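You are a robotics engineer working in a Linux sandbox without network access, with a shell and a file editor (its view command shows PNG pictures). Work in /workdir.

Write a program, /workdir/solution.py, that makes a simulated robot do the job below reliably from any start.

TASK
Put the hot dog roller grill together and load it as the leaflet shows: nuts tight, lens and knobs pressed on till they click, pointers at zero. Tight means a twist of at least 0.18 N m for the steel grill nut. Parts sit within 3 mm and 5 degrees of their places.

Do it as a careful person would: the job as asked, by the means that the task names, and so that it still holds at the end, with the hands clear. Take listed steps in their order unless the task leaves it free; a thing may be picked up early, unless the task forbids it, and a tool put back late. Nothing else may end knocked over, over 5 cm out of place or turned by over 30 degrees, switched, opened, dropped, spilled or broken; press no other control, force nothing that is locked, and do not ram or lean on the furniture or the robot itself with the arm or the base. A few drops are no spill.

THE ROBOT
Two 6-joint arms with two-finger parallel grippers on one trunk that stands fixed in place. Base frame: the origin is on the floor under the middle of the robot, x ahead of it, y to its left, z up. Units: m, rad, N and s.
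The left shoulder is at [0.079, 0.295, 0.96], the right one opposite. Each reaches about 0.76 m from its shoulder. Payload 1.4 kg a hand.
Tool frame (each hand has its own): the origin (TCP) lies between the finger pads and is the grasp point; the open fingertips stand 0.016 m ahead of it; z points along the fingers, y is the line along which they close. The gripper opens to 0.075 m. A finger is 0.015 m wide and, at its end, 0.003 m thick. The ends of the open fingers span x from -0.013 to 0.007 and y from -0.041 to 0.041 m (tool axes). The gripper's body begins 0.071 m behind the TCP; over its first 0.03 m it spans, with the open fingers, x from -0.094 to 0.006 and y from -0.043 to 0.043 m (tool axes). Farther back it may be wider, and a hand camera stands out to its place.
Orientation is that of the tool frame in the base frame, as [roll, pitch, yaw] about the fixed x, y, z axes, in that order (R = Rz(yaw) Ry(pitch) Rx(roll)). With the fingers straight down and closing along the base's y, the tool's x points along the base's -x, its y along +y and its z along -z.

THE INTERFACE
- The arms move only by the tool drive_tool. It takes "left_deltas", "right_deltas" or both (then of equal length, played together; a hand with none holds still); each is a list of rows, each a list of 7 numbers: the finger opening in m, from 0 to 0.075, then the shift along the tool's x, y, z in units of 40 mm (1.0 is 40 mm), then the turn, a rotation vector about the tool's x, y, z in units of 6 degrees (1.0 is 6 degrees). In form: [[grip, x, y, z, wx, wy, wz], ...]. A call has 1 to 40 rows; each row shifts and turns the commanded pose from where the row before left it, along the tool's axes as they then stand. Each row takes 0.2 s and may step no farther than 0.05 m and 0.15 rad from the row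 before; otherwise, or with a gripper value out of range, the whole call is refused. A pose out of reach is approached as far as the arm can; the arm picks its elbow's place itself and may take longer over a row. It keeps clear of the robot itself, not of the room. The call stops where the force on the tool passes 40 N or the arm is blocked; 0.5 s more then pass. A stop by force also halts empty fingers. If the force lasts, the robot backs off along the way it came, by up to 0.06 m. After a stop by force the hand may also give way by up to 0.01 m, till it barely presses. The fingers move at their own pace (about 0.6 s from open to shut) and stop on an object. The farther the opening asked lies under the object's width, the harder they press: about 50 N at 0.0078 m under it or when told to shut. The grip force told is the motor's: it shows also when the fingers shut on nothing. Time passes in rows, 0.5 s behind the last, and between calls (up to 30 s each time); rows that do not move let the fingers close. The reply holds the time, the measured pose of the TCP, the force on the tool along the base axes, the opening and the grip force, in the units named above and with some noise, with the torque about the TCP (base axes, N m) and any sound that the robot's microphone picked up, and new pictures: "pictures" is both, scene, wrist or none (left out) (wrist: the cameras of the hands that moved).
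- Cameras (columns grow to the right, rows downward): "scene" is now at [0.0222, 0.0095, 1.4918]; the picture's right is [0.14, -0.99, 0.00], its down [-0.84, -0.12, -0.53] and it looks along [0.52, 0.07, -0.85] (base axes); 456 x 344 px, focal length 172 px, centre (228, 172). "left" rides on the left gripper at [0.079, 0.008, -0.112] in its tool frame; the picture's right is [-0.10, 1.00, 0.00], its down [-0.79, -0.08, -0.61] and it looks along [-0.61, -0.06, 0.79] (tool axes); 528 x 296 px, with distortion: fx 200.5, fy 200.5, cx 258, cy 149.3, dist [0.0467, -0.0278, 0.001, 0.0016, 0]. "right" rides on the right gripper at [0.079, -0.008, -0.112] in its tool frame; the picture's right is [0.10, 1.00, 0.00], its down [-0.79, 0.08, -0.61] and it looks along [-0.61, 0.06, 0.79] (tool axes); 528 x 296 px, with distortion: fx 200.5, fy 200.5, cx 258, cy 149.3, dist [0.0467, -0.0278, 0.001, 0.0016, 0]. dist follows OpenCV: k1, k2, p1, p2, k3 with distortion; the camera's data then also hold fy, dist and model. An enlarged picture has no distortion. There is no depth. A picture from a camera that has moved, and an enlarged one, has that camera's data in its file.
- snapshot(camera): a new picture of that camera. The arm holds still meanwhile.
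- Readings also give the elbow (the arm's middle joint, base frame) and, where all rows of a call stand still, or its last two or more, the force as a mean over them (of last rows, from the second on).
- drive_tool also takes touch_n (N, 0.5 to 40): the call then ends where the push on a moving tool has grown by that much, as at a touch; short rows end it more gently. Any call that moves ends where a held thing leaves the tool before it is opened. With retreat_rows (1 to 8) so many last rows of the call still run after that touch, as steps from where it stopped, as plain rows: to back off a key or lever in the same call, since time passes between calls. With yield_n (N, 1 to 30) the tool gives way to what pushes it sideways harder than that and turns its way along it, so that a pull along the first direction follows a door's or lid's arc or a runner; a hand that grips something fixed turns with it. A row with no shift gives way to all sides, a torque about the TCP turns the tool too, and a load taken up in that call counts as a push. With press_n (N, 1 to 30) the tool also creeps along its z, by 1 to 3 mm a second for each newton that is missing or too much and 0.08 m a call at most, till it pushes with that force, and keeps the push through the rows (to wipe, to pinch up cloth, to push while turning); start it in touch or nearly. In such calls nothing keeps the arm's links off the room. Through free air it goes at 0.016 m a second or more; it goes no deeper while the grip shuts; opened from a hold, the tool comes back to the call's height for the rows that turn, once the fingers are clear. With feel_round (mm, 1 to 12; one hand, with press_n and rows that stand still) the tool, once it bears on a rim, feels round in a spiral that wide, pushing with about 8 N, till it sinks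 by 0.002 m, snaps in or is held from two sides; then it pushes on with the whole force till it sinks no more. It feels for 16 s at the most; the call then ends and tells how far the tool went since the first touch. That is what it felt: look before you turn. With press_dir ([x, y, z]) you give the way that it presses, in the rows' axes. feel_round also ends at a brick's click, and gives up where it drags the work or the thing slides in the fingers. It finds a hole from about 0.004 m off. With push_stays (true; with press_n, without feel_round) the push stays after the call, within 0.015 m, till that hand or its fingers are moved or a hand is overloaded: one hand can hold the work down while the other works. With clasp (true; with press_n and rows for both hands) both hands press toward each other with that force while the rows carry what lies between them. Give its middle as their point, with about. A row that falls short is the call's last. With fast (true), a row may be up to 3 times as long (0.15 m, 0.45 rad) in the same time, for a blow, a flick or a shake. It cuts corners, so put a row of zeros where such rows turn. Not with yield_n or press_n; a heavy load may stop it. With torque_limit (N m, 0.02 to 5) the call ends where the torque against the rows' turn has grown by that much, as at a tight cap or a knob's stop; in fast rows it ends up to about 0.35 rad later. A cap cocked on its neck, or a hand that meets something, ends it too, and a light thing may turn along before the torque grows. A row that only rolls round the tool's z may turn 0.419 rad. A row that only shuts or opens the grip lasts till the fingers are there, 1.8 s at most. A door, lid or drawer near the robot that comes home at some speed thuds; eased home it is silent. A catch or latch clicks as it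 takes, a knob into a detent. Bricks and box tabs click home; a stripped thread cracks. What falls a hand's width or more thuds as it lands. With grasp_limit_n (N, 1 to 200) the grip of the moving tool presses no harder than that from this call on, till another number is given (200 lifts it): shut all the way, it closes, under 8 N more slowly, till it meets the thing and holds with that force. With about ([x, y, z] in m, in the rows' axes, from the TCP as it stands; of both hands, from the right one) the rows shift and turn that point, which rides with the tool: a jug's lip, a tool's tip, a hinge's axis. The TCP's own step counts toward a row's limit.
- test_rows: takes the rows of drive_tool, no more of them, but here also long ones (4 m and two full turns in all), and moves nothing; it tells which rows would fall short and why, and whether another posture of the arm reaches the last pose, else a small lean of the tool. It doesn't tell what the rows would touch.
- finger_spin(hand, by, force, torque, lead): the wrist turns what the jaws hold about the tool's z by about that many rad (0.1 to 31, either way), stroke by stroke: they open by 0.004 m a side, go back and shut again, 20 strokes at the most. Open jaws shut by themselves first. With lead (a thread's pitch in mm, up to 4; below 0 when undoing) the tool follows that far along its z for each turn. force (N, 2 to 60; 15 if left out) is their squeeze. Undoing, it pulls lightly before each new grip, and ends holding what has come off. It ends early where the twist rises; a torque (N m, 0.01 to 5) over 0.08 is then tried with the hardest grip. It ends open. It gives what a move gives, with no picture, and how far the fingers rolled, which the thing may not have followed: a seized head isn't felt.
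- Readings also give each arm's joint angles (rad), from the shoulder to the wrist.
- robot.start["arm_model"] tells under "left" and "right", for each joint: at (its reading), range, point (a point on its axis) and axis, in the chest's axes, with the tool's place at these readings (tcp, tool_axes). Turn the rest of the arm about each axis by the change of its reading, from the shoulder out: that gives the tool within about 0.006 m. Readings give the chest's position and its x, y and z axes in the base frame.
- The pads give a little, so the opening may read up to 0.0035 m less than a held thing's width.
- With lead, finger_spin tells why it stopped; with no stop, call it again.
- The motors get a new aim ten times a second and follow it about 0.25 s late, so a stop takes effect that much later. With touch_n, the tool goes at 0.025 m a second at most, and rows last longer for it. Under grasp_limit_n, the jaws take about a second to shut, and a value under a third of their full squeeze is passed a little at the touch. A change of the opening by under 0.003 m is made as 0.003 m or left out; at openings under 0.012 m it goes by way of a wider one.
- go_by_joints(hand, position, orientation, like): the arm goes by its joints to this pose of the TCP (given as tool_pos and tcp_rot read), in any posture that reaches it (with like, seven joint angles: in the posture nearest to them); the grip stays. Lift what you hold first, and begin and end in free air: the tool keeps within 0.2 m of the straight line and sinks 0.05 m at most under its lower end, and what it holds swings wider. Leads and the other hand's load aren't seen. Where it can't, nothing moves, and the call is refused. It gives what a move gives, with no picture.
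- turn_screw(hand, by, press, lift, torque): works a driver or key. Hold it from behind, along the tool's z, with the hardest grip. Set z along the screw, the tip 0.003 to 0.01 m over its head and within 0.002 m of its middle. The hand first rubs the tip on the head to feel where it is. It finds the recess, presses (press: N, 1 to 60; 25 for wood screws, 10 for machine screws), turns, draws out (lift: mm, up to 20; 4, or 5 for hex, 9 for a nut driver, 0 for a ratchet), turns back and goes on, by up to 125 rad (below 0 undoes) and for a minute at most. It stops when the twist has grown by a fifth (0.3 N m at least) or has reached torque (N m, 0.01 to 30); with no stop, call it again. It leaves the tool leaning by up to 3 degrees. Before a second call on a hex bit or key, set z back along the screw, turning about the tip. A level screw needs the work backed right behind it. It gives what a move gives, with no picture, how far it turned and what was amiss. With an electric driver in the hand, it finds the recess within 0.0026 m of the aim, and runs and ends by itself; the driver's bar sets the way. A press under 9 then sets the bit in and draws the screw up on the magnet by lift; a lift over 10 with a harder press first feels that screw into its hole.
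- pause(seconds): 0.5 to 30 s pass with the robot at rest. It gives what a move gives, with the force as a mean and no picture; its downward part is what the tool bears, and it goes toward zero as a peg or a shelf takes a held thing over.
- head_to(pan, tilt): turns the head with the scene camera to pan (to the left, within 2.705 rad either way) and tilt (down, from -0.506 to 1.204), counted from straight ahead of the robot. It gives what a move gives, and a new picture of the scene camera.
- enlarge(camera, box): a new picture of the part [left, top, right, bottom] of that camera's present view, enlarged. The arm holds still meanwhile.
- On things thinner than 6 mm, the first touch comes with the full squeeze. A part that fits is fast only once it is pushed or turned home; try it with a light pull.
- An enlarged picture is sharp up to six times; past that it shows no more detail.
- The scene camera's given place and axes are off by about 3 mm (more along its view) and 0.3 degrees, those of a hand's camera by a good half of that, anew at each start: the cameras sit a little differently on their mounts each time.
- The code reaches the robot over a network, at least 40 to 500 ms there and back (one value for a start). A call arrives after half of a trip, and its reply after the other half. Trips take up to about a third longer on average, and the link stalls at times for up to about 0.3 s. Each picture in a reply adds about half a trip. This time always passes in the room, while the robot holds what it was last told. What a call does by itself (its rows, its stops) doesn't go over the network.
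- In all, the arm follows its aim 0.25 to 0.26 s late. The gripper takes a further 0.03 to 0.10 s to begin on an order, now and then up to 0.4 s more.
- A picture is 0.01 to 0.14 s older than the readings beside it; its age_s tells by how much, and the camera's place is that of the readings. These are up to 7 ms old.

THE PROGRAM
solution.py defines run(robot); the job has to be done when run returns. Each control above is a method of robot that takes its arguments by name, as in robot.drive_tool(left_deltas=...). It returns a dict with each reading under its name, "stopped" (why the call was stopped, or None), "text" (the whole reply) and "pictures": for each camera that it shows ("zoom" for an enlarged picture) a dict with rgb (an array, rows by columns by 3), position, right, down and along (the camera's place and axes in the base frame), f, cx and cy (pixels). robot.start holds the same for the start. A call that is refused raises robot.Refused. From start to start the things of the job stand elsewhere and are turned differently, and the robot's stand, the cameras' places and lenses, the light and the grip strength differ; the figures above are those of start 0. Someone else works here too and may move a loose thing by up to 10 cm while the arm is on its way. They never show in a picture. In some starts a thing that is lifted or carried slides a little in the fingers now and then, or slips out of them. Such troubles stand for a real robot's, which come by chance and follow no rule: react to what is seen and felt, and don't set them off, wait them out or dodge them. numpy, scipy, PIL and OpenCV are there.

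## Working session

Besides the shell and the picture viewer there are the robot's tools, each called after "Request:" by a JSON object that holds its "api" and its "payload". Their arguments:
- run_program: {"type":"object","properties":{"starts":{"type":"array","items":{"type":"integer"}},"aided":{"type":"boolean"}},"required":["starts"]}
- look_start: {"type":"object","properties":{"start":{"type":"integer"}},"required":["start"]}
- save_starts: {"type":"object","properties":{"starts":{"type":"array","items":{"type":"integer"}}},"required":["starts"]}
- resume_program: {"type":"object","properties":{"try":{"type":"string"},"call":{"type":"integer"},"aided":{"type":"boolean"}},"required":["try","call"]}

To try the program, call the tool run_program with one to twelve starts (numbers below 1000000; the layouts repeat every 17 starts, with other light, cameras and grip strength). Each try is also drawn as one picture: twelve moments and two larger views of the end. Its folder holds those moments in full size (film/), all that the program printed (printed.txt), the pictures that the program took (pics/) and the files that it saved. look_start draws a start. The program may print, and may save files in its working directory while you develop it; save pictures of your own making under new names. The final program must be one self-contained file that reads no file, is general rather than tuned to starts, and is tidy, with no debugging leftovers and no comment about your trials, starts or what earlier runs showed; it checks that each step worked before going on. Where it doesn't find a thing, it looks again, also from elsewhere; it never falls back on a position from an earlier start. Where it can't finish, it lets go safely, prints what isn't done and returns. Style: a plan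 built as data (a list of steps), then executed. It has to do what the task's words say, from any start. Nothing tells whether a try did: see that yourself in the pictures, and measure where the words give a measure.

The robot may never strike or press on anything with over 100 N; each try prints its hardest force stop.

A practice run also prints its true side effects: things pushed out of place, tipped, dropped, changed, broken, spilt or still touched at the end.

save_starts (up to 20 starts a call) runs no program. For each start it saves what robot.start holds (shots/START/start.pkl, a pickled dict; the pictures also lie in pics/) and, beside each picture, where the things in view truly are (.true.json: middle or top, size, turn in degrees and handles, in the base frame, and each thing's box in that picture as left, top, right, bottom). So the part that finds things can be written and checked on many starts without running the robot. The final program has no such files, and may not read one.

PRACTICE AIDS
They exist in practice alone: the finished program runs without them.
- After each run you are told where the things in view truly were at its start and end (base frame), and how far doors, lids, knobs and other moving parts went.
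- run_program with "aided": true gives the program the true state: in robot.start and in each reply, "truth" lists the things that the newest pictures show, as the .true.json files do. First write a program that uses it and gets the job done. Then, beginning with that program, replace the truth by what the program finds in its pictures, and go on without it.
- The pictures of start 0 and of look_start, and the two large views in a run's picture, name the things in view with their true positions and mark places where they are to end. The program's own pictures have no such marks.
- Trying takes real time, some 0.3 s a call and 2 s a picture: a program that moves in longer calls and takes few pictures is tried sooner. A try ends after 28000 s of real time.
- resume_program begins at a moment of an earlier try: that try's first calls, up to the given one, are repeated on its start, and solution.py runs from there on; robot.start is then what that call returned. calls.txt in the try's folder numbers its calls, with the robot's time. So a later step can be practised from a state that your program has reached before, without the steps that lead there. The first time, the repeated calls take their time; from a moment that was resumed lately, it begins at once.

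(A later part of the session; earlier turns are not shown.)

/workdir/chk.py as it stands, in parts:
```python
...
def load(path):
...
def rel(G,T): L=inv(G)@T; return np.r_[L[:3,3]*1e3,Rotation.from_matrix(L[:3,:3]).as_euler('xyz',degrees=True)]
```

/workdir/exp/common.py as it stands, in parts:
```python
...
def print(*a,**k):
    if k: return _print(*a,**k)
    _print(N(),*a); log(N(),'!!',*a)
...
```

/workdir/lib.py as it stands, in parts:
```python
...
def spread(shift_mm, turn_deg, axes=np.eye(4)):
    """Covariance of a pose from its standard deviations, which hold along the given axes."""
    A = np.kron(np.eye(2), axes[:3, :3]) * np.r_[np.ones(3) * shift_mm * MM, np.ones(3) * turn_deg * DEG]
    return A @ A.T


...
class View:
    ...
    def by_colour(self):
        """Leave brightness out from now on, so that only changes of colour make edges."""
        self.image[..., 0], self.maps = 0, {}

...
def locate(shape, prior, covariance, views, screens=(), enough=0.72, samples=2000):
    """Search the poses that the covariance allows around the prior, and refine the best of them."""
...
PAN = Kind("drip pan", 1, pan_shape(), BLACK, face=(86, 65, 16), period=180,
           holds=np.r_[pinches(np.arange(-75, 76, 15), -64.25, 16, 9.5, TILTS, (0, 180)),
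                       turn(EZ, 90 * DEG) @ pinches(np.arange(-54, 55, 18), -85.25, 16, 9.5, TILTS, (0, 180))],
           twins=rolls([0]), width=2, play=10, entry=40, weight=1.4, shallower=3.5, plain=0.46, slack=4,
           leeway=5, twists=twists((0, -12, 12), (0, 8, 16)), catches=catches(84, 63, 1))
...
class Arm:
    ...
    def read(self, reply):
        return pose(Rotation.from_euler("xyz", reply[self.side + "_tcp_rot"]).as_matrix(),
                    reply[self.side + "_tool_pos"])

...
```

```bash
cd /workdir; cat t1.py; echo ------; cat chk.py; echo -----; grep -n "PAN\b" src/*.py | cut -c1-200; grep -n "def overview" -A22 src/*.py; grep -n "def by_colour" -A16 src/*.py; grep -n "def clear_view" -A22 src/*.py
```

```text
from chk import *
import os,re
truth={'037_start85':.3,'037_start88':-1.8,'037_start92':.3,'037_start83':.6,'038_start104':0,'038_start91':-.6,'038_start94':-2.6,'038_start98':-1.8}
ims=[]
for d,ty in truth.items():
    d='runs/'+d; l=[l for l in open(d+'/trace.txt') if '<< check drip pan' in l][-1]
    n=int(l.split()[0][1:]); c=load(f'{d}/chk_{n:04d}.pkl'); out=[]
    for views in (c.views,c.views[:1],c.views[1:]):
        fit=locate(PAN.shape,c.prior,spread((1.5,1.5,.7),(.7,.7,1.5)),views,c.screens,enough=1); out.append(f'{fit.share:.2f} n{fit.count} {rel(c.grill,fit.T)[:3]-(26.5,0,45)}')
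    print(d[5:],ty,' | '.join(out),flush=True)
    if d[-2:] in('94','92'):
        T=c.grill@at(.0265,ty*1e-3,.045)@turn(EZ,np.pi/2)
        for v in c.views:
            p=v.project(apply(T,PAN.shape.surface())); ims.append(draw(v,[(PAN.shape,T,c.screens)],[*(p.min(0)-15),*(p.max(0)+15)],s=2.2,gamma=.5,spacing=12))
sheet(ims,2)
------
"""helpers to look at saved check views"""
import sys,types,pickle,glob,numpy as np,cv2
S=types.ModuleType('sol'); sys.modules['sol']=S; exec(compile(open('/workdir/lib.py').read(),'lib.py','exec'),S.__dict__)
globals().update({k:v for k,v in S.__dict__.items() if not k.startswith('__')})
np.set_printoptions(precision=2,suppress=True,linewidth=200); U=np.array([1e3]*3+[57.3]*3); K={k.name:k for k in KINDS}
def mkshape(sd): s=Shape(); s.__dict__.update(sd); return s
def load(path):
    name,prior,cov,vs,grill,things,tool,width=pickle.load(open(path,'rb')); views=[]
    for d,scr in vs:
        v=View(dict(rgb=d['rgb'],f=d['f'],cx=d['centre'][0]+.5,cy=d['centre'][1]+.5),d['camera'])
        for sd,T,m in scr: s=Shape(); s.__dict__.update(sd); v.screens.append((s,T,m))
        views.append(v)
    first=[(hand_shape(width),tool,2*MM)] if width is not None else [] if len(vs)==1 else [(mkshape(tool[0][0]),*tool[0][1:])]
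    screens=first+[(GRILL,grill,.5*MM)]+[(K[n].shape,T,.5*MM) for n,T in things]
    return types.SimpleNamespace(kind=K[name],prior=prior,cov=cov,views=views,grill=grill,screens=screens,tool=tool,width=width,things=things)
def draw(v,items,box=None,s=2.,gamma=.6,spacing=6):
    im=(255*(v.rgb[:,:,::-1]/255.)**gamma).astype(np.uint8); im=cv2.resize(im,None,fx=s,fy=s,interpolation=cv2.INTER_CUBIC)
    for (shape,T,scr),col in zip(items,[(0,255,0),(255,255,0),(255,0,255)]):
        P=v.visible(shape,T,scr,spacing)[0]
        for u,w in (v.project(apply(T,P))+0.5)*s-0.5: cv2.circle(im,(int(round(u*4)),int(round(w*4))),3,col,-1,cv2.LINE_AA,2)
    if box is not None: im=im[int(max(box[1],0)*s):int(box[3]*s),int(max(box[0],0)*s):int(box[2]*s)]
    return im
def around(v,p,r): c=v.project(np.array(p)); return [c[0]-r,c[1]-r,c[0]+r,c[1]+r]
def sheet(ims,cols,path='/workdir/v/a.png'):
    h=max(i.shape[0] for i in ims); w=max(i.shape[1] for i in ims); rows=-(-len(ims)//cols); o=np.zeros((rows*h,cols*w,3),np.uint8)
    for n,i in enumerate(ims): o[n//cols*h:n//cols*h+i.shape[0],n%cols*w:n%cols*w+i.shape[1]]=i
    cv2.imwrite(path,o); print(o.shape)
import json,functools
@functools.lru_cache(None)
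def logs(d):
    f=open(d+'/log.pkl','rb'); L=[]
    try:
        while True: L.append(pickle.load(f))
    except EOFError: return L
@functools.lru_cache(None)
def picmap(d):
    out={}; files=sorted(glob.glob(d+'/pics/*_zoom.png'),key=lambda f:int(f.split('/')[-1].split('_')[0])); i=0
    for n,name,k,r in logs(d):
        if 'zoom' in r['pictures']: out[n]=(files[i],k['camera'],r['pictures']['zoom']); i+=1
    assert i==len(files); return out
def state(d,n):
    fs=sorted(glob.glob(d+'/state_*.pkl'),key=lambda f:int(f.split('state_')[1].split('_')[0])); f=next((f for f in fs if int(f.split('state_')[1].split('_')[0])>=n),fs[-1]); return pickle.load(open(f,'rb'))
def pic(d,n):
    """view of call n with a rough camera, the arm (or None), the state"""
    f,cam,p=picmap(d)[n]; p=dict(p,rgb=cv2.imread(f)[:,:,::-1]); st=state(d,n)
    if cam=='scene': return View(p,camera_pose(p)@st['fix']),None,st
    a=Arm(types.SimpleNamespace(start=pickle.load(open(d+'/first.pkl','rb'))),cam); s=st['arms'][list(SIDES).index(cam)]
    a.note(next(r for m,_,_,r in logs(d)[n::-1] if cam+'_tool_pos' in r)); a.x=s['x'].copy(); a.x[a.PLAY]=0
    return View(p,a.camera()),a,st
def anchor(v,st,screens,cov=spread(4,.8)):
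    f=locate(GRILL,st['grill'],cov,[v],screens,enough=.9); v.camera=st['grill']@inv(f.T)@v.camera; return f.share
def rel(G,T): L=inv(G)@T; return np.r_[L[:3,3]*1e3,Rotation.from_matrix(L[:3,:3]).as_euler('xyz',degrees=True)]
-----
src/f_kinds.py:74:PAN = Kind("drip pan", 1, pan_shape(), BLACK, face=(86, 65, 16), period=180,
src/f_kinds.py:99:KINDS = PAN, WIENER, COVER, ROLLER, NUT, KNOB, LENS, GUARD
src/j_job.py:178:                          kind.plain + 0.1 * (kind in (PAN, COVER)) - 0.05 * thing.misses)
src/j_job.py:424:            if kind in (PAN, GUARD, WIENER) or kind.period and thing.blocks:
src/j_job.py:491:        on_rib = thing.kind is PAN and abs(miss[:3] @ home[:3, 1]) + miss[2] > 4.2 * MM
src/k_plan.py:16:        Step("drip pan", PAN, (BED_X, 0, DECK_Z, 90)),
src/j_job.py:85:    def overview(self, kind=None):
src/j_job.py-86-        """The head's view of a kind of thing on the grill, with its camera set right by the grill's edges."""
src/j_job.py-87-        grill, view = self.scene.grill, self.glance()
src/j_job.py-88-        parts = [(thing.kind.shape, thing.T, MM) for thing in self.scene.things if thing.placed]
src/j_job.py-89-        fit = locate(GRILL, grill, spread(2, 0.3), [view], parts, enough=0.45)
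src/j_job.py-90-        if fit.share < 0.25 and fit.count > 60:
src/j_job.py-91-            raise Trouble("the grill isn't where it was")
src/j_job.py-92-        view.camera = grill @ inv(fit.T) @ view.camera
src/j_job.py-93-        if kind is WIENER:
src/j_job.py-94-            view.by_colour()
src/j_job.py-95-        return view
src/j_job.py-96-
src/j_job.py-97-    def follow_grill(self):
src/j_job.py-98-        """Find the grill again, if it has been moved."""
src/j_job.py-99-        grill = self.scene.grill
src/j_job.py-100-        for _ in range(2):
src/j_job.py-101-            with suppress(Trouble):
src/j_job.py-102-                return self.overview()
src/j_job.py-103-            self.clear_view(padded(grill[:3, 3], 0.15))
src/j_job.py-104-        view = self.head.view(padded(grill[:3, 3], 0.25))
src/j_job.py-105-        fit = locate(GRILL, grill, spread((50, 50, 0.5), (0.1, 0.1, 8)), [view], self.bulk(), samples=12000)
src/j_job.py-106-        if fit.share > 0.35:
src/j_job.py-107-            self.scene.move_grill(level(fit.T, TABLE_Z))
src/d_vision.py:30:    def by_colour(self):
src/d_vision.py-31-        """Leave brightness out from now on, so that only changes of colour make edges."""
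src/d_vision.py-32-        self.image[..., 0], self.maps = 0, {}
src/d_vision.py-33-
src/d_vision.py-34-    def project(self, points):
src/d_vision.py-35-        c = apply(inv(self.camera), points)
src/d_vision.py-36-        return c[..., :2] / np.maximum(c[..., 2:], 1e-3) * self.f + self.centre
src/d_vision.py-37-
src/d_vision.py-38-    def rays(self, pixels):
src/d_vision.py-39-        d = (np.asarray(pixels, float) - self.centre) / self.f
src/d_vision.py-40-        return np.concatenate([d, np.ones_like(d[..., :1])], axis=-1) @ self.camera[:3, :3].T
src/d_vision.py-41-
src/d_vision.py-42-    def at_height(self, pixels, z):
src/d_vision.py-43-        d = self.rays(pixels)
src/d_vision.py-44-        return self.camera[:3, 3] + d * ((z - self.camera[2, 3]) / d[..., 2:])
src/d_vision.py-45-
src/d_vision.py-46-    def holds(self, pixels, margin=3):
src/j_job.py:26:    def clear_view(self, points):
src/j_job.py-27-        """Take the arms out of the head's way."""
src/j_job.py-28-        for arm in self.arms:
src/j_job.py-29-            postures = arm.q, PARKED, RAISED
src/j_job.py-30-            hidden = [arm_shape(arm.side, q).hides(self.head.wide.camera[:3, 3], points, 0.01).mean() for q in postures]
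src/j_job.py-31-            best = np.argmin(np.add(hidden, (0, 0.01, 0.02)))
src/j_job.py-32-            if best:
src/j_job.py-33-                self.travel(arm, postures[best])
src/j_job.py-34-
src/j_job.py-35-    def panorama(self):
src/j_job.py-36-        self.clear_view(self.scene.spots()[::37])
src/j_job.py-37-        return stitch(self.head.tiles(self.scene.leaflet), self.scene.leaflet, (-0.42, 0.24), (-0.6, 0.6))
src/j_job.py-38-
src/j_job.py-39-    def survey(self):
src/j_job.py-40-        """Find the grill and all the parts."""
src/j_job.py-41-        for arm in self.arms:
src/j_job.py-42-            arm.swing([PARKED], 0.035)
src/j_job.py-43-        grill = self.head.find_grill()
src/j_job.py-44-        self.scene = Scene(grill, self.head.find_leaflet(grill))
src/j_job.py-45-        self.first_view, screens = self.panorama(), self.head_screens()
src/j_job.py-46-        for kind in KINDS:
src/j_job.py-47-            for T in search(kind, self.first_view, self.scene.spots(), screens, kind.count):
src/j_job.py-48-                self.scene.things.append(Thing(kind, T, resting(kind, T, 2.5, 1.5)))
```

```bash
cd /workdir; sed -n 60,84p runs/038_start94/trace.txt | cut -c1-230; echo; sed -n 79,96p runs/038_start98/trace.txt | cut -c1-230; echo; sed -n 76,91p runs/037_start88/trace.txt | cut -c1-230; echo; sed -n 58,73p runs/037_start92/trace.txt | cut -c1-230; sed -n 70,80p src/f_kinds.py; grep -n "def pan_shape" -A16 src/c_kit.py
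```

```text
#63   mv r way [1 -1 -1] miss [1.0 -0.9 0.4 -0.2 -0.3 -0.3] lead [-1 1 -2] F [-0.9 0.4 -1.6] M [-0.03 0.09 0.04] w 2.3
#64   mv r way [1 -1 0] miss [1.8 0.9 6.2 0.3 -0.4 -0.0] lead [0 0 -2] F [-2.8 -1.8 -2.5] M [-0.01 0.06 -0.03] w 2.3
#65   mv r way [2 1 6] miss [-1.2 -0.6 -1.2 -0.1 0.3 -0.0] lead [1 1 2] F [3.3 1.3 -0.9] M [-0.03 0.14 -0.03] w 2.3
#66   mv r way [-1 -1 -1] miss [0.3 -0.1 2.1 0.0 -0.1 -0.1] lead [0 1 1] F [1.9 0.8 -1.5] M [0.00 0.06 -0.02] w 2.3
#67   mv r way [0 -0 -8] miss [-0.5 -0.3 -2.4 -0.1 0.3 -0.1] lead [0 1 1] F [1.0 1.0 -0.5] M [-0.04 0.13 0.00] w 2.3 push [0.0 0.0 0.0]
#68   mv r way [-0 -0 -7] miss [-0.2 -0.3 -3.6 -0.2 0.4 -0.1] lead [0 0 1] F [0.2 0.2 -0.9] M [-0.06 0.12 -0.02] w 2.3 push [-0.0 -0.0 -0.0]
#69   mv r way [-0 -0 -7] miss [-0.5 -0.1 -4.9 -0.1 0.4 -0.0] lead [0 0 1] F [-0.1 0.1 -1.7] M [-0.04 0.13 -0.02] w 2.3 push [-0.0 -0.0 -0.0]
#70   mv r way [-0 -0 -7] miss [2.8 1.3 2.7 0.3 -0.6 0.0] lead [0 0 1] F [-1.9 -1.0 -1.0] M [-0.03 0.11 0.01] w 2.3 push [-0.0 -0.0 -1.2]
#71   mv r way [3 1 -7] miss [3.1 1.7 3.9 0.3 -0.5 0.1] lead [0 0 1] F [0.1 0.4 -2.1] M [-0.02 0.12 0.04] w 2.3 push [-0.0 -0.0 -1.2]
#72   mv r way [3 2 -7] miss [1.5 1.1 -2.9 0.1 -0.1 0.2] lead [0 0 1] F [0.2 -0.9 -0.8] M [-0.07 0.11 0.00] w 2.3 push [-0.0 -0.0 -1.2]
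#73   mv r way [1 1 -5] miss [1.4 1.1 -1.8 0.1 -0.1 0.3] lead [0 0 1] F [-0.6 -0.2 2.0] M [-0.07 0.07 0.00] w 2.3 push [-0.0 -0.0 -1.2]
#74   mv r way [1 1 -2] miss [1.4 1.1 -1.8 0.3 -0.4 0.1] lead [0 0 1] F [1.7 -0.8 1.3] M [-0.02 0.15 0.01] w 2.3 push [-0.0 -0.0 -2.4]
#75   mv r way [1 1 -2] miss [1.7 1.4 -1.1 0.3 -0.3 0.2] lead [0 0 1] F [0.8 0.2 0.7] M [-0.04 0.17 0.02] w 2.3 push [-0.0 -0.0 -3.6]
#75 << lower True [24.8 -1.7 45.6] yaw -90.2
#75 >> feel_middle 
#76   mv r way [2 -9 1] miss [1.4 -6.2 -0.7 -0.7 0.4 -0.6] lead [0 0 1] F [2.9 3.7 -2.2] M [-0.04 0.12 -0.02] w 2.3 push [-0.0 -1.5 0.0]
#77   mv r way [1 16 -1] miss [0.7 4.9 -4.1 -0.2 -0.2 0.3] lead [0 0 1] F [0.7 -2.4 -0.5] M [0.08 0.06 0.09] w 2.3 push [0.0 1.5 -0.0]
#78   mv r way [1 -5 -4] miss [1.3 -2.9 -0.2 -0.4 0.4 -0.1] lead [0 0 1] F [1.6 1.6 -1.0] M [-0.07 0.11 -0.01] w 2.3
#79   mv r way [1 -3 -0] miss [0.4 1.0 -0.9 -0.2 0.0 0.2] lead [1 -2 1] F [-1.2 -0.2 -1.8] M [-0.02 0.10 0.09] w 2.3
#80   mv r way [0 1 -1] miss [0.1 0.6 -1.9 -0.1 -0.3 0.1] lead [1 -1 1] F [-2.1 -0.7 -2.1] M [-0.04 0.14 0.03] w 2.3
#80 << feel_middle True [26.3 0.0 48.3] yaw -90.3
#82  jaws r 22.0 -> 22.3 f 0 moved [0.5 0.4 0.3 0.2 -0.3 -0.1] F [0.9 1.0 0.6]
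#83   mv r way [0 -0 35] miss [0.2 0.3 6.6 0.1 -0.1 0.0] lead [0 0 0] F [2.0 1.1 0.0] M [-0.02 0.02 -0.06] w 22.3
#84 SEE r grill ok share 0.68 n 626 off [-0.7 0.7 1.4 0.1 -0.0 0.0] sd [0.09 0.09 0.08 0.05 0.04 0.03] tool [0.6 -0.5 -1.4 -0.1 -0.0 -0.0] 0.8s
#85 OVER share 0.75 n 733 off [0.9 0.1 -0.8 0.0 -0.2 0.0]

#85   mv r way [-0 -0 1] miss [-0.4 -0.3 0.6 0.1 0.2 -0.1] lead [0 1 -3] F [1.5 0.0 1.9] M [-0.08 0.12 -0.04] w 2.1 push [-0.0 -0.0 -2.4]
#85 << lower True [26.9 0.4 44.5] yaw -89.9
#85 >> feel_middle 
#86   mv r way [-0 -11 1] miss [-0.9 -8.2 0.8 -0.8 0.4 -0.6] lead [0 1 -3] F [2.6 4.7 -1.0] M [-0.12 0.11 -0.15] w 2.1 push [-0.0 -1.5 0.0]
#87   mv r way [-1 14 1] miss [0.1 3.2 -0.0 -0.5 -0.2 -0.0] lead [0 1 -3] F [0.7 -2.9 -1.1] M [-0.03 0.10 0.06] w 2.1 push [0.0 1.5 -0.0]
#88   mv r way [0 -5 -0] miss [-0.7 -3.6 0.3 -0.8 0.2 -0.2] lead [0 1 -3] F [1.5 1.2 -0.4] M [-0.08 0.15 0.01] w 2.1
#89   mv r way [-1 -4 0] miss [0.1 -1.3 0.9 -0.5 0.2 -0.3] lead [-0 -1 -3] F [-1.8 -1.5 -1.4] M [-0.02 0.17 0.02] w 2.1
#90   mv r way [0 -1 1] miss [0.0 -1.0 0.4 -0.4 0.2 -0.2] lead [-0 -2 -2] F [-0.2 1.2 -1.0] M [-0.02 0.12 0.00] w 2.1
#91   mv r way [0 -1 0] miss [0.0 -1.0 0.5 -0.4 0.2 -0.2] lead [-0 -3 -2] F [0.2 0.3 -1.7] M [-0.05 0.08 0.04] w 2.1
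#92   mv r way [0 -1 1] miss [0.4 0.6 0.8 0.1 -0.1 -0.1] lead [-0 -3 -1] F [-2.2 -1.2 -1.5] M [-0.05 0.12 0.02] w 2.1
#93   mv r way [0 1 1] miss [0.3 0.8 -0.1 0.1 -0.2 -0.1] lead [0 -3 -1] F [-0.6 -0.5 -1.2] M [-0.02 0.07 0.00] w 2.1
#94   mv r way [0 1 -0] miss [-0.5 1.8 -0.6 0.5 -0.1 0.5] lead [0 -2 -1] F [-0.6 0.2 -1.1] M [-0.03 0.12 0.01] w 2.1
#95   mv r way [-0 2 -1] miss [-0.4 1.5 -0.8 0.4 -0.1 0.3] lead [-0 -1 -1] F [2.7 0.5 -1.7] M [-0.15 0.14 -0.01] w 2.1
#96   mv r way [-0 2 -1] miss [0.0 1.5 0.6 0.4 -0.2 0.3] lead [-0 0 -2] F [0.8 -0.7 -1.6] M [-0.06 0.08 -0.02] w 2.1
#97   mv r way [0 1 1] miss [0.0 0.8 0.7 0.4 -0.2 0.0] lead [-0 1 -2] F [-4.1 -1.4 -1.2] M [-0.02 0.11 0.02] w 2.1
#97 << feel_middle True [26.4 1.5 44.3] yaw -89.9
#99  jaws r 22.0 -> 22.1 f 0 moved [2.2 1.1 1.7 0.2 -0.4 0.3] F [-0.2 -0.5 -0.1]
#100   mv r way [-0 0 35] miss [1.7 0.6 6.3 0.3 -0.7 -0.0] lead [0 0 0] F [-0.5 -0.6 -0.9] M [0.05 -0.05 0.02] w 22.1

#79 << lower True [25.9 1.1 44.8] yaw -89.5
#79 >> feel_middle 
#80   mv r way [1 -12 1] miss [0.0 -7.1 -0.2 -1.0 -0.1 -0.7] lead [1 -1 -3] F [1.1 3.3 -2.1] M [-0.09 0.10 -0.05] w 2.3 push [0.0 -1.5 0.0]
#81   mv r way [-0 15 -0] miss [-1.2 4.1 0.3 -0.4 -0.5 -0.0] lead [1 -1 -3] F [-0.7 -2.7 -1.7] M [-0.05 0.09 -0.01] w 2.3 push [-0.0 1.5 -0.0]
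#82   mv r way [-1 -5 0] miss [-1.4 -2.4 0.7 -0.3 0.1 -0.3] lead [1 -1 -3] F [0.7 -0.6 -0.8] M [-0.10 0.10 -0.04] w 2.3
#83   mv r way [-1 -2 1] miss [-1.2 -2.1 0.4 -0.2 0.1 -0.5] lead [-0 -3 -2] F [2.0 0.7 -0.7] M [-0.13 0.13 -0.01] w 2.3
#84   mv r way [-1 -2 0] miss [-0.4 0.9 0.4 -0.5 0.2 -0.2] lead [-1 -4 -2] F [-1.0 0.2 -1.4] M [-0.10 0.06 -0.02] w 2.3
#85   mv r way [-0 1 0] miss [-0.6 1.8 0.6 -0.1 0.1 0.2] lead [-2 -4 -2] F [0.2 -0.4 -1.0] M [-0.08 0.11 0.01] w 2.3
#86   mv r way [-1 2 1] miss [0.0 0.6 0.8 -0.1 -0.0 0.1] lead [-2 -2 -1] F [0.5 -0.5 -0.9] M [-0.07 0.08 0.00] w 2.3
#87   mv r way [0 1 1] miss [0.1 0.6 0.8 -0.1 -0.0 0.1] lead [-2 -2 -1] F [0.9 0.1 -2.4] M [-0.04 0.07 0.03] w 2.3
#88   mv r way [0 1 1] miss [0.1 0.6 0.8 -0.1 -0.0 0.1] lead [-2 -2 -0] F [0.2 -0.6 -2.4] M [-0.08 0.06 -0.01] w 2.3
#89   mv r way [0 1 1] miss [0.1 1.4 -0.1 0.4 -0.0 0.1] lead [-2 -1 0] F [-0.7 -0.4 -2.6] M [-0.03 0.05 -0.02] w 2.3
#90   mv r way [0 1 -0] miss [0.4 0.5 -0.4 0.4 0.1 0.0] lead [-2 -0 0] F [-0.5 -0.5 -2.1] M [-0.02 0.05 0.01] w 2.3
#91   mv r way [0 1 -0] miss [0.2 0.4 -0.4 0.4 -0.1 0.2] lead [-2 0 0] F [-0.7 0.5 -1.7] M [-0.05 0.06 -0.01] w 2.3
#91 << feel_middle True [26.4 0.7 45.9] yaw -89.7
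#93  jaws r 22.0 -> 22.0 f 0 moved [6.9 1.1 1.2 0.4 -1.8 0.2] F [0.2 0.4 0.0]

#65 << lower True [24.8 -1.4 43.2] yaw -89.9
#65 >> feel_middle 
#66   mv r way [2 -10 1] miss [1.1 -8.2 -0.6 -0.6 0.5 -0.7] lead [0 2 4] F [1.3 4.2 -2.4] M [0.02 0.08 -0.14] w 2.1 push [0.0 -1.5 0.0]
#67   mv r way [1 14 -1] miss [-0.2 2.6 -6.0 -0.3 -0.1 0.1] lead [0 2 4] F [-1.8 -3.7 -1.6] M [0.05 0.11 0.03] w 2.1 push [-0.0 1.5 -0.0]
#68   mv r way [-0 -6 -6] miss [2.0 -3.8 0.2 -0.3 0.3 -0.4] lead [0 2 4] F [-3.0 -1.8 -1.1] M [0.01 0.12 0.02] w 2.1
#69   mv r way [2 -4 0] miss [0.0 -0.7 -2.0 -0.1 0.2 -0.1] lead [1 -1 4] F [-0.8 -0.7 -0.7] M [-0.02 0.09 -0.01] w 2.1
#70   mv r way [0 -1 -2] miss [0.5 0.4 -1.8 0.0 -0.1 0.1] lead [1 -1 2] F [-1.9 -0.8 -2.4] M [-0.01 0.03 -0.02] w 2.1
#71   mv r way [1 0 -2] miss [-0.0 -0.1 -3.0 -0.1 -0.0 0.0] lead [2 -1 1] F [-0.8 -0.8 -1.5] M [-0.03 0.09 0.02] w 2.1
#72   mv r way [-0 -0 -3] miss [-0.1 -0.1 -2.2 -0.1 -0.0 0.1] lead [2 -1 -1] F [-1.2 0.1 -1.9] M [-0.05 0.11 0.00] w 2.1
#73   mv r way [-0 -0 -2] miss [-1.1 -0.5 -0.8 -0.2 0.2 -0.1] lead [2 -1 -2] F [0.9 0.3 -1.2] M [-0.03 0.06 -0.02] w 2.1
#74   mv r way [-1 -1 -1] miss [-1.1 -0.5 0.1 -0.2 0.2 -0.1] lead [1 -2 -3] F [-0.1 0.5 -0.8] M [0.04 0.03 -0.02] w 2.1
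#75   mv r way [-1 -0 0] miss [-1.0 -0.5 0.9 -0.3 0.4 -0.0] lead [0 -2 -3] F [0.1 0.9 -0.8] M [-0.07 0.00 0.01] w 2.1
#76   mv r way [-1 -1 1] miss [-0.5 -0.3 0.8 -0.1 0.2 -0.1] lead [-1 -2 -2] F [-1.2 -1.1 -0.8] M [0.08 0.02 0.01] w 2.1
#77   mv r way [-1 -0 1] miss [-0.6 -0.4 0.2 -0.3 0.2 0.0] lead [-1 -3 -2] F [2.5 0.8 -1.2] M [0.04 -0.03 0.04] w 2.1
#77 << feel_middle True [27.2 3.3 44.3] yaw -89.9
#79  jaws r 22.0 -> 22.0 f 0 moved [-0.4 -0.0 -0.1 -0.0 0.1 0.1] F [-0.5 -0.3 -0.5]


TILTS = np.r_[-30:10:10, 10:46:5]
ALL_ROUND = turn(EZ, np.arange(0, 360, 10) * DEG)
PAN = Kind("drip pan", 1, pan_shape(), BLACK, face=(86, 65, 16), period=180,
           holds=np.r_[pinches(np.arange(-75, 76, 15), -64.25, 16, 9.5, TILTS, (0, 180)),
                       turn(EZ, 90 * DEG) @ pinches(np.arange(-54, 55, 18), -85.25, 16, 9.5, TILTS, (0, 180))],
           twins=rolls([0]), width=2, play=10, entry=40, weight=1.4, shallower=3.5, plain=0.46, slack=4,
           leeway=5, twists=twists((0, -12, 12), (0, 8, 16)), catches=catches(84, 63, 1))
ROLLER = Kind("roller", 5, roller_shape(), STEEL, face=(88, 11, 0), period=180,
              holds=pinches((-32, -24), 0, 0, 7, TILTS), twins=rolls(np.arange(-48, 49, 6)), width=22, play=7,
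48:def pan_shape():
49-    s = Shape().box((-82, 82), (-61, 61), (0, 2), False)
50-    for j in SIGNS:
51-        s.box((-83, 83), (j * 63.5, j * 64.6), (3.8, 14.9), False)
52-        s.box((j * 84.5, j * 85.6), (-62, 62), (3.8, 14.9), False)
53-        for r, z, up, out in ((1.1, 14.9, EZ, 0), (3.8, 3.8, -EZ, j)):
54-            s.outline((-80, j * (65 - r), z), (80, j * (65 - r), z), r, up + out * EY)
55-            s.outline((j * (86 - r), -59, z), (j * (86 - r), 59, z), r, up + out * EX)
56-    return s
57-
58-
59-def roller_shape():
60-    s = Shape().rod((-87.3, 0, 0), (87.3, 0, 0), 10.9)
61-    for j in SIGNS:
62-        s.rod((j * 88.3, 0, 0), (j * 102, 0, 0), 3.95)
63-        for x, radius in ((87.3, 10.9), (88.3, 9.9), (102, 3.95), (103, 2.95)):
64-            s.ring((j * x, 0, 0), radius, EX)
```

```bash
cd /workdir; cat > t2.py <<'EOF'
from chk import *
import os,re
truth={'037_start85':.3,'037_start88':-1.8,'037_start92':.3,'037_start83':.6,'038_start104':0,'038_start91':-.6,'038_start94':-2.6,'038_start98':-1.8}
for d,ty in truth.items():
    d='runs/'+d; L=open(d+'/trace.txt').read().split('\n')
    # first check of anything after the pan, or the pan's own
    l=[l for l in L if '<< check drip pan' in l][-1]
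    n=int(l.split()[0][1:]); c=load(f'{d}/chk_{n:04d}.pkl'); out=[]
    for v in c.views: v.by_colour()
    for views in (c.views,c.views[:1],c.views[1:]):
        fit=locate(PAN.shape,c.prior,spread((1.5,1.5,.7),(.7,.7,1.5)),views,c.screens,enough=1); out.append(f'{fit.share:.2f} n{fit.count} {rel(c.grill,fit.T)[:3]-(26.5,0,45)}')
    print(d[5:],ty,' | '.join(out),flush=True)
EOF
python3 t2.py
```

```text
037_start85 0.3 0.50 n166 [-3.27 -0.05  1.14] | 0.58 n95 [-1.    0.26  0.16] | 0.36 n73 [-1.03  0.2  -0.2 ]
037_start88 -1.8 0.59 n149 [-0.37 -1.6   0.85] | 0.61 n73 [-0.57  0.03  0.5 ] | 0.56 n81 [ 0.47 -1.53  0.05]
037_start92 0.3 0.58 n186 [-1.03  0.22  0.59] | 0.59 n116 [-0.48  0.07  0.51] | 0.38 n68 [-0.94  0.32 -0.09]
037_start83 0.6 0.58 n151 [-1.6  -0.13  1.08] | 0.71 n118 [-1.6  -0.16  1.1 ] | 0.55 n62 [-0.49 -0.22  0.08]
038_start104 0 0.64 n127 [-2.16  0.82  0.29] | 0.68 n118 [-2.16  0.81  0.3 ] | 0.00 n8 [ 0.01 -0.    0.  ]
038_start91 -0.6 0.56 n146 [-0.98 -0.76  0.4 ] | 0.64 n76 [-1.19 -0.12  0.26] | 0.53 n67 [-0.22 -0.69 -0.06]
038_start94 -2.6 0.51 n156 [-0.91 -2.34  0.24] | 0.53 n88 [-0.73 -0.    0.14] | 0.51 n68 [-0.64 -2.29 -0.17]
038_start98 -1.8 0.50 n133 [-1.39 -1.89 -0.16] | 0.39 n65 [-1.05 -0.03 -0.14] | 0.60 n69 [-1.38 -1.88 -0.31]
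```

```bash
cd /workdir; ls runs/038_start94 | grep -v "chk_\|state_"; grep -n "def see_from_above" -A22 src/j_job.py; grep -n "def glance" -A10 src/j_job.py; grep -n "def screens" -A8 src/j_job.py src/i_scene.py; sed -n 1,46p src/c_kit.py; cat src/k_plan.py; cat exp/e13.py; sed -n 305,330p src/j_job.py
```

```text
calls.txt
film
film.png
first.pkl
log.pkl
o_0017_fingers.jpg
o_0018_grill.jpg
o_0019_grill.jpg
o_0021_grill.jpg
o_0023_grill.jpg
o_0025_pan.jpg
o_0032_pan.jpg
o_0035_pan.jpg
o_0048_pan.jpg
o_0053_pan.jpg
o_0056_pan.jpg
o_0057_grill.jpg
o_0060_pan.jpg
o_0061_grill.jpg
o_0062_pan.jpg
o_0084_grill.jpg
o_0085_check0.jpg
o_0085_check1.jpg
o_0088_fingers.jpg
o_0089_grill.jpg
o_0090_grill.jpg
o_0092_grill.jpg
o_0094_grill.jpg
o_0096_roller.jpg
o_0104_roller.jpg
o_0108_roller.jpg
o_0109_grill.jpg
o_0118_roller.jpg
o_0119_grill.jpg
o_0130_grill.jpg
o_0131_check0.jpg
o_0131_check1.jpg
o_0133_roller.jpg
o_0139_roller.jpg
o_0142_roller.jpg
o_0143_grill.jpg
o_0146_roller.jpg
o_0147_grill.jpg
o_0157_grill.jpg
o_0158_check0.jpg
o_0158_check1.jpg
o_0160_roller.jpg
o_0166_roller.jpg
o_0169_roller.jpg
o_0170_grill.jpg
o_0173_roller.jpg
o_0174_grill.jpg
o_0186_grill.jpg
o_0187_check0.jpg
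o_0187_check1.jpg
o_0189_roller.jpg
o_0195_roller.jpg
o_0198_roller.jpg
o_0199_grill.jpg
o_0202_roller.jpg
o_0203_grill.jpg
o_0215_grill.jpg
o_0216_check0.jpg
o_0216_check1.jpg
o_0218_roller.jpg
o_0225_roller.jpg
o_0227_roller.jpg
o_0228_grill.jpg
o_0231_roller.jpg
o_0232_grill.jpg
o_0242_grill.jpg
o_0243_check0.jpg
o_0243_check1.jpg
o_0245_cover.jpg
o_0258_cover.jpg
o_0264_cover.jpg
o_0266_cover.jpg
o_0267_grill.jpg
o_0270_cover.jpg
o_0271_grill.jpg
o_0281_cover.jpg
o_0282_grill.jpg
o_0285_cover.jpg
o_0286_grill.jpg
o_0287_cover.jpg
o_0304_grill.jpg
o_0305_check0.jpg
o_0305_check1.jpg
o_0307_cover.jpg
o_0315_cover.jpg
o_0332_cover.jpg
o_0339_cover.jpg
o_0347_cover.jpg
o_0348_grill.jpg
o_0360_cover.jpg
o_0361_grill.jpg
o_0390_grill.jpg
o_0391_check0.jpg
o_0391_check1.jpg
o_0393_nut.jpg
o_0399_nut.jpg
o_0401_nut.jpg
o_0402_grill.jpg
o_0405_nut.jpg
o_0406_grill.jpg
o_0419_nut.jpg
o_0420_grill.jpg
o_0424_nut.jpg
o_0425_grill.jpg
o_0434_nut.jpg
o_0435_grill.jpg
o_0438_nut.jpg
o_0439_grill.jpg
o_0453_grill.jpg
o_0454_check0.jpg
o_0454_check1.jpg
o_0458_grill.jpg
o_0647_grill.jpg
o_0648_check0.jpg
o_0648_check1.jpg
o_0652_nut.jpg
o_0658_nut.jpg
o_0660_nut.jpg
o_0661_grill.jpg
o_0665_nut.jpg
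o_0666_grill.jpg
o_0680_grill.jpg
o_0681_check0.jpg
o_0681_check1.jpg
o_0684_grill.jpg
o_0799_grill.jpg
o_0800_check0.jpg
o_0800_check1.jpg
o_0804_lens.jpg
o_0810_lens.jpg
o_0812_lens.jpg
o_0813_grill.jpg
o_0816_lens.jpg
o_0817_grill.jpg
o_0830_grill.jpg
o_0831_check0.jpg
o_0831_check1.jpg
o_0833_grill.jpg
o_0845_grill.jpg
o_0846_check0.jpg
o_0846_check1.jpg
o_0848_knob.jpg
o_0856_knob.jpg
o_0858_knob.jpg
o_0859_grill.jpg
o_0862_knob.jpg
o_0863_grill.jpg
o_0873_knob.jpg
o_0874_grill.jpg
o_0877_knob.jpg
o_0878_grill.jpg
o_0886_grill.jpg
o_0887_check0.jpg
o_0887_check1.jpg
o_0889_grill.jpg
o_0900_grill.jpg
o_0901_check0.jpg
o_0901_check1.jpg
o_0904_knob.jpg
o_0910_knob.jpg
o_0912_knob.jpg
o_0913_grill.jpg
o_0916_knob.jpg
o_0917_grill.jpg
o_0926_grill.jpg
o_0927_check0.jpg
o_0927_check1.jpg
o_0929_guard.jpg
o_0939_guard.jpg
o_0942_guard.jpg
o_0943_grill.jpg
o_0949_guard.jpg
o_0950_grill.jpg
o_0951_guard.jpg
o_0967_grill.jpg
o_0968_check0.jpg
o_0968_check1.jpg
o_0970_wiener.jpg
o_0976_wiener.jpg
o_0979_wiener.jpg
o_0980_grill.jpg
o_0985_wiener.jpg
o_0986_grill.jpg
o_0987_wiener.jpg
o_0998_check0.jpg
o_1000_wiener.jpg
o_1006_wiener.jpg
o_1010_wiener.jpg
o_1011_grill.jpg
o_1020_wiener.jpg
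o_1021_grill.jpg
o_1022_wiener.jpg
o_1044_check0.jpg
o_1047_wiener.jpg
o_1078_check0.jpg
o_1080_wiener.jpg
o_1089_wiener.jpg
o_1092_wiener.jpg
o_1093_grill.jpg
o_1105_wiener.jpg
o_1106_grill.jpg
o_1107_wiener.jpg
o_1119_check0.jpg
o_1121_wiener.jpg
o_1128_wiener.jpg
o_1131_wiener.jpg
o_1132_grill.jpg
o_1139_wiener.jpg
o_1140_grill.jpg
o_1141_wiener.jpg
o_1153_check0.jpg
p_0015.jpg
p_0848.jpg
p_0856.jpg
p_0858.jpg
p_0862.jpg
p_0873.jpg
p_0877.jpg
p_0887.jpg
p_0901.jpg
p_0904.jpg
p_0910.jpg
p_0912.jpg
p_0916.jpg
p_0927.jpg
pics
printed.txt
solution.py
trace.txt
z_1156_end.jpg
199:    def see_from_above(self, arm):
200-        """Let the head tell where the load is along its length, which the hand's camera sees end on."""
201-        along = np.r_[0.0015 * arm.in_hand()[:3, 0], 0, 0, 0]
202-        arm.P[arm.GRIP, arm.GRIP] += np.outer(along, along)
203-        kind = arm.held.kind
204-        arm.observe(kind.shape, arm.load, [self.overview(kind)], spread(0.6, 0.4), riding=False, enough=1)
205-
206-    def aim_at(self, arm, goal):
207-        """Look at the load and at the grill around its goal."""
208-        self.see_held(arm)
209-        self.see_grill(arm, arm.view(padded(apply(np.array([arm.load(), goal]), arm.held.kind.shape.surface()), 0.025)))
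210-
211-    def look_from(self, target, stance, radius):
212-        """The view of a target, from a stance over it, of the hand that is nearer to it."""
213-        arm = min(self.arms, key=lambda arm: norm(target - shoulder(arm.side)))
214-        self.calibrate(arm)
215-        self.hover(arm, target, *stance)
216-        view = arm.view(padded(target, radius))
217-        view.screens = [(hand_shape(arm.width), arm.tool(), 2 * MM)]
218-        return view
219-
220-    def inspect(self, thing):
221-        """Look from two sides how a small thing lies. False if it isn't there; it is then taken out of the scene."""
79:    def glance(self):
80-        """The head's view of the grill."""
81-        view = self.head.view(padded(apply(self.scene.grill, np.concatenate(GRILL.corners)), 0.01))
82-        view.screens = self.bulk()
83-        return view
84-
85-    def overview(self, kind=None):
86-        """The head's view of a kind of thing on the grill, with its camera set right by the grill's edges."""
87-        grill, view = self.scene.grill, self.glance()
88-        parts = [(thing.kind.shape, thing.T, MM) for thing in self.scene.things if thing.placed]
89-        fit = locate(GRILL, grill, spread(2, 0.3), [view], parts, enough=0.45)
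src/j_job.py:141:    def screens(self, arm, but=()):
src/j_job.py-142-        """All that may hide something from a hand's camera, except for the given things and shapes."""
src/j_job.py-143-        near = [(hand_shape(arm.width), arm.tool())] + ([(arm.held.kind.shape, arm.load())] if arm.held else [])
src/j_job.py-144-        return [(shape, T, 2 * MM) for shape, T in near if shape not in but] + self.scene.screens([arm.held, *but])
src/j_job.py-145-
src/j_job.py-146-    def see_grill(self, arm, view, **search):
src/j_job.py-147-        """Correct an arm by the grill's edges. Where many should show but don't fit, its errors are sought anew."""
src/j_job.py-148-        grill, screens, known = self.scene.grill, self.screens(arm, [GRILL]), arm.P.copy()
src/j_job.py-149-        plain = len(view.visible(GRILL, grill, screens)[0]) > 150
--
src/i_scene.py:55:    def screens(self, but=(), margin=0.5 * MM):
src/i_scene.py-56-        """All that stands on the table and may hide something, except for the given things and shapes."""
src/i_scene.py-57-        return [(shape, T, margin) for shape, T in self.solids(but) if shape not in but]
src/i_scene.py-58-
src/i_scene.py-59-    @contextmanager
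src/i_scene.py-60-    def supposing(self, thing, T, *shapes):
src/i_scene.py-61-        """For a while, the thing lies at T and further shapes are in the way."""
src/i_scene.py-62-        before = thing.T, self.fixtures
src/i_scene.py-63-        thing.T, self.fixtures = T, self.fixtures + [(shape, np.eye(4)) for shape in shapes]
# ---------------------------------------------------------------- the kit (mm; x away from the user, y to the left)

BED_X, DECK_Z, WALL_Z, AXLE_Z = 26.5, 45, 85, 76
SLOT_XS = BED_X + 30 * np.arange(-2, 3)
STUD_Y, STUD_Z, PIN_X = 112, 111, 55
SHAFT_X, SHAFT_Y, SHAFT_Z, LAMP_Z = -87.5, 55, 57, 54
BRACKET_X, BRACKET_Z = -59.5, 75
COVER_HEIGHT = 12


def grill_shape():
    s = Shape()
    r = 4
    x, y, heights = 107.5 - r, 132 - r, (6 + r, DECK_Z - r)
    s.solid([(i * (x + a * r), j * (y + b * r), z + k * c * r)
             for i in SIGNS for j in SIGNS for z, k in zip(heights, (-1, 1))
             for a, b, c in ((1, 0, 0), (0, 1, 0), (0, 0, 1), (.7, .7, 0), (.7, 0, .7), (0, .7, .7))])
    for i, z in itertools.product(SIGNS, heights):
        s.outline((i * x, -y, z), (i * x, y, z), r).outline((-x, i * y, z), (x, i * y, z), r)
    for i, j in itertools.product(SIGNS, SIGNS):
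        s.outline((i * x, j * y, heights[0]), (i * x, j * y, heights[1]), r)
    lamp = (SHAFT_X, 0, DECK_Z), (SHAFT_X, 0, LAMP_Z)
    s.rod(*lamp, 5).ring(lamp[0], 5).ring(lamp[1], 5)
    for j in SIGNS:
        a, b = BED_X + j * 67, BED_X + j * 71
        s.box((a, b), (-85, 85), (DECK_Z, 50), False)
        s.line((a, -85, 50), (b, -85, 50), (b, 85, 50), (a, 85, 50), (a, -85, 50))
        a, b = BED_X - 76, BED_X + 76
        s.box((a, b), (j * 104.1, j * 132), (DECK_Z, WALL_Z - 0.3))
        s.box((a, b), (j * 90, j * 104.1), (DECK_Z, 72), False)
        s.line((a, j * 90, 72), (a, j * 90, DECK_Z), (b, j * 90, DECK_Z), (b, j * 90, 72))
        for k in range(-3, 3):
            p, q = max(BED_X + 30 * k + 4.6, a), min(BED_X + 30 * k + 25.4, b)
            tooth = [(p, 72), (p, 80), (p + 3, WALL_Z), (q - 3, WALL_Z), (q, 80), (q, 72)]
            face = [(u, j * 90, w) for u, w in tooth]
            s.prism(face, (0, j * 14, 0), False).line(*face, *[(q + 9.2, j * 90, 72)] * (k < 2))
            for u, w in tooth[2:4]:
                s.line((u, j * 90, w), (u, j * 104, w))
        for u, top in ((BED_X, STUD_Z), (BED_X - PIN_X, 95), (BED_X + PIN_X, 95)):
            s.rod((u, j * STUD_Y, WALL_Z), (u, j * STUD_Y, top - 1), 3).ring((u, j * STUD_Y, top), 2)
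        foot, neck, top = ((SHAFT_X, j * SHAFT_Y, z) for z in (DECK_Z, SHAFT_Z - 1, SHAFT_Z))
        s.rod(foot, neck, 4).ring(neck, 4).ring(top, 3)
        s.box((BRACKET_X - 6.7, BRACKET_X + 6.7), (j * 80.2, j * 95.8), (DECK_Z, BRACKET_Z - 0.2))
        s.line(*[(BRACKET_X + u, j * v, BRACKET_Z - 0.2) for u, v in ((-2.7, 80), (-2.7, 91), (2.7, 91), (2.7, 80))])
    return s

# ---------------------------------------------------------------- the plan

@dataclass
class Step:
    """Put a part of a kind at a place in the grill's frame (mm, degrees), and fasten it."""
    name: str
    kind: Kind
    place: tuple
    fasten: str = ""  # the method of Job that fastens it
    drop: float = 0  # how far over its place it is aimed at


def make_plan():
    sides = ("left", 1), ("right", -1)
    return [
        Step("drip pan", PAN, (BED_X, 0, DECK_Z, 90)),
        *[Step(f"roller {i + 1}", ROLLER, (x, 0, AXLE_Z, 90)) for i, x in enumerate(SLOT_XS[::-1])],
        *[Step(f"{side} axle cover", COVER, (BED_X, j * STUD_Y, WALL_Z, 0)) for side, j in sides],
        *[Step(f"{side} nut", NUT, (BED_X, j * STUD_Y, WALL_Z + COVER_HEIGHT, 0), "tighten") for side, j in sides],
        Step("lens", LENS, (SHAFT_X, 0, DECK_Z, 0), "press"),
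        *[Step(f"{side} knob", KNOB, (SHAFT_X, j * SHAFT_Y, DECK_Z, 0), "press") for side, j in sides],
        Step("splash guard", GUARD, (BRACKET_X, 0, DECK_Z + 2, 90)),
        *[Step(f"wiener {i + 1}", WIENER, (x - 15, 0, 90.7, 90), "centre", 5) for i, x in enumerate(SLOT_XS[:0:-1])],
    ]


def run(robot):
    job, plan = Job(robot), make_plan()
    try:
        job.survey()
        while plan:
            job.carry_out(plan[0])
            plan.pop(0)
        print("The grill is put together and loaded.")
    except job.mishaps as trouble:
        print(f"Stopped: {trouble}. Not done: {', '.join(step.name for step in plan)}.")
    finally:
        job.withdraw()


def run(robot):
    robot=Rec(robot); job=begin(robot); job.survey(); sc=job.scene
    say([sum(t.kind is k for t in sc.things) for k in KINDS]); go(job,make_plan())

    def pull(self, pull):
        arm, thing = pull.arm, pull.thing
        start, before = self.approach(arm, thing, pull.start, 0), thing.T
        arm.settle(arm.above(start, 0.016), 1.5, 3, 2, 3)
        arm.settle(start, 2.5, 2, 3, 2)
        for share in (0.33, 0.67, 1):
            miss = arm.move(shifted(start, share * pull.way), 0.005, push=-pull.push * EZ)
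            arm.correct(miss * (1, 1, 1, 0, 0, 0), 0.5)
        arm.move(shifted(start, pull.way), 0.005)
        arm.relax()
        arm.move(shifted(arm.tool(), 0.03 * EZ - 0.004 * unit(pull.way)))
        thing.T = pull.end
        found = self.find_again(thing)
        if found and norm(offset(before, found.T)[:3]) < norm(offset(before, pull.end)[:3]) / 4:
            self.scene.vain += [start] * 4

    def take_hold(self, grasp):
        """Shut the fingers on a thing where it lies."""
        arm, thing, kind = grasp.arm, grasp.thing, grasp.thing.kind
        opening = self.scene.opening_for(arm, arm.solve(grasp.tool)[0], thing) if thing.astray else thing.opening() * MM
        tool = self.approach(arm, thing, grasp.tool, opening)
        self.before = self.before or self.glance()
        self.scene.vain.append(tool)
        arm.correct(arm.move(arm.above(tool, 0.02)))
        for higher in np.add((0, 2.5), thing.astray * kind.shallower) * MM:
```

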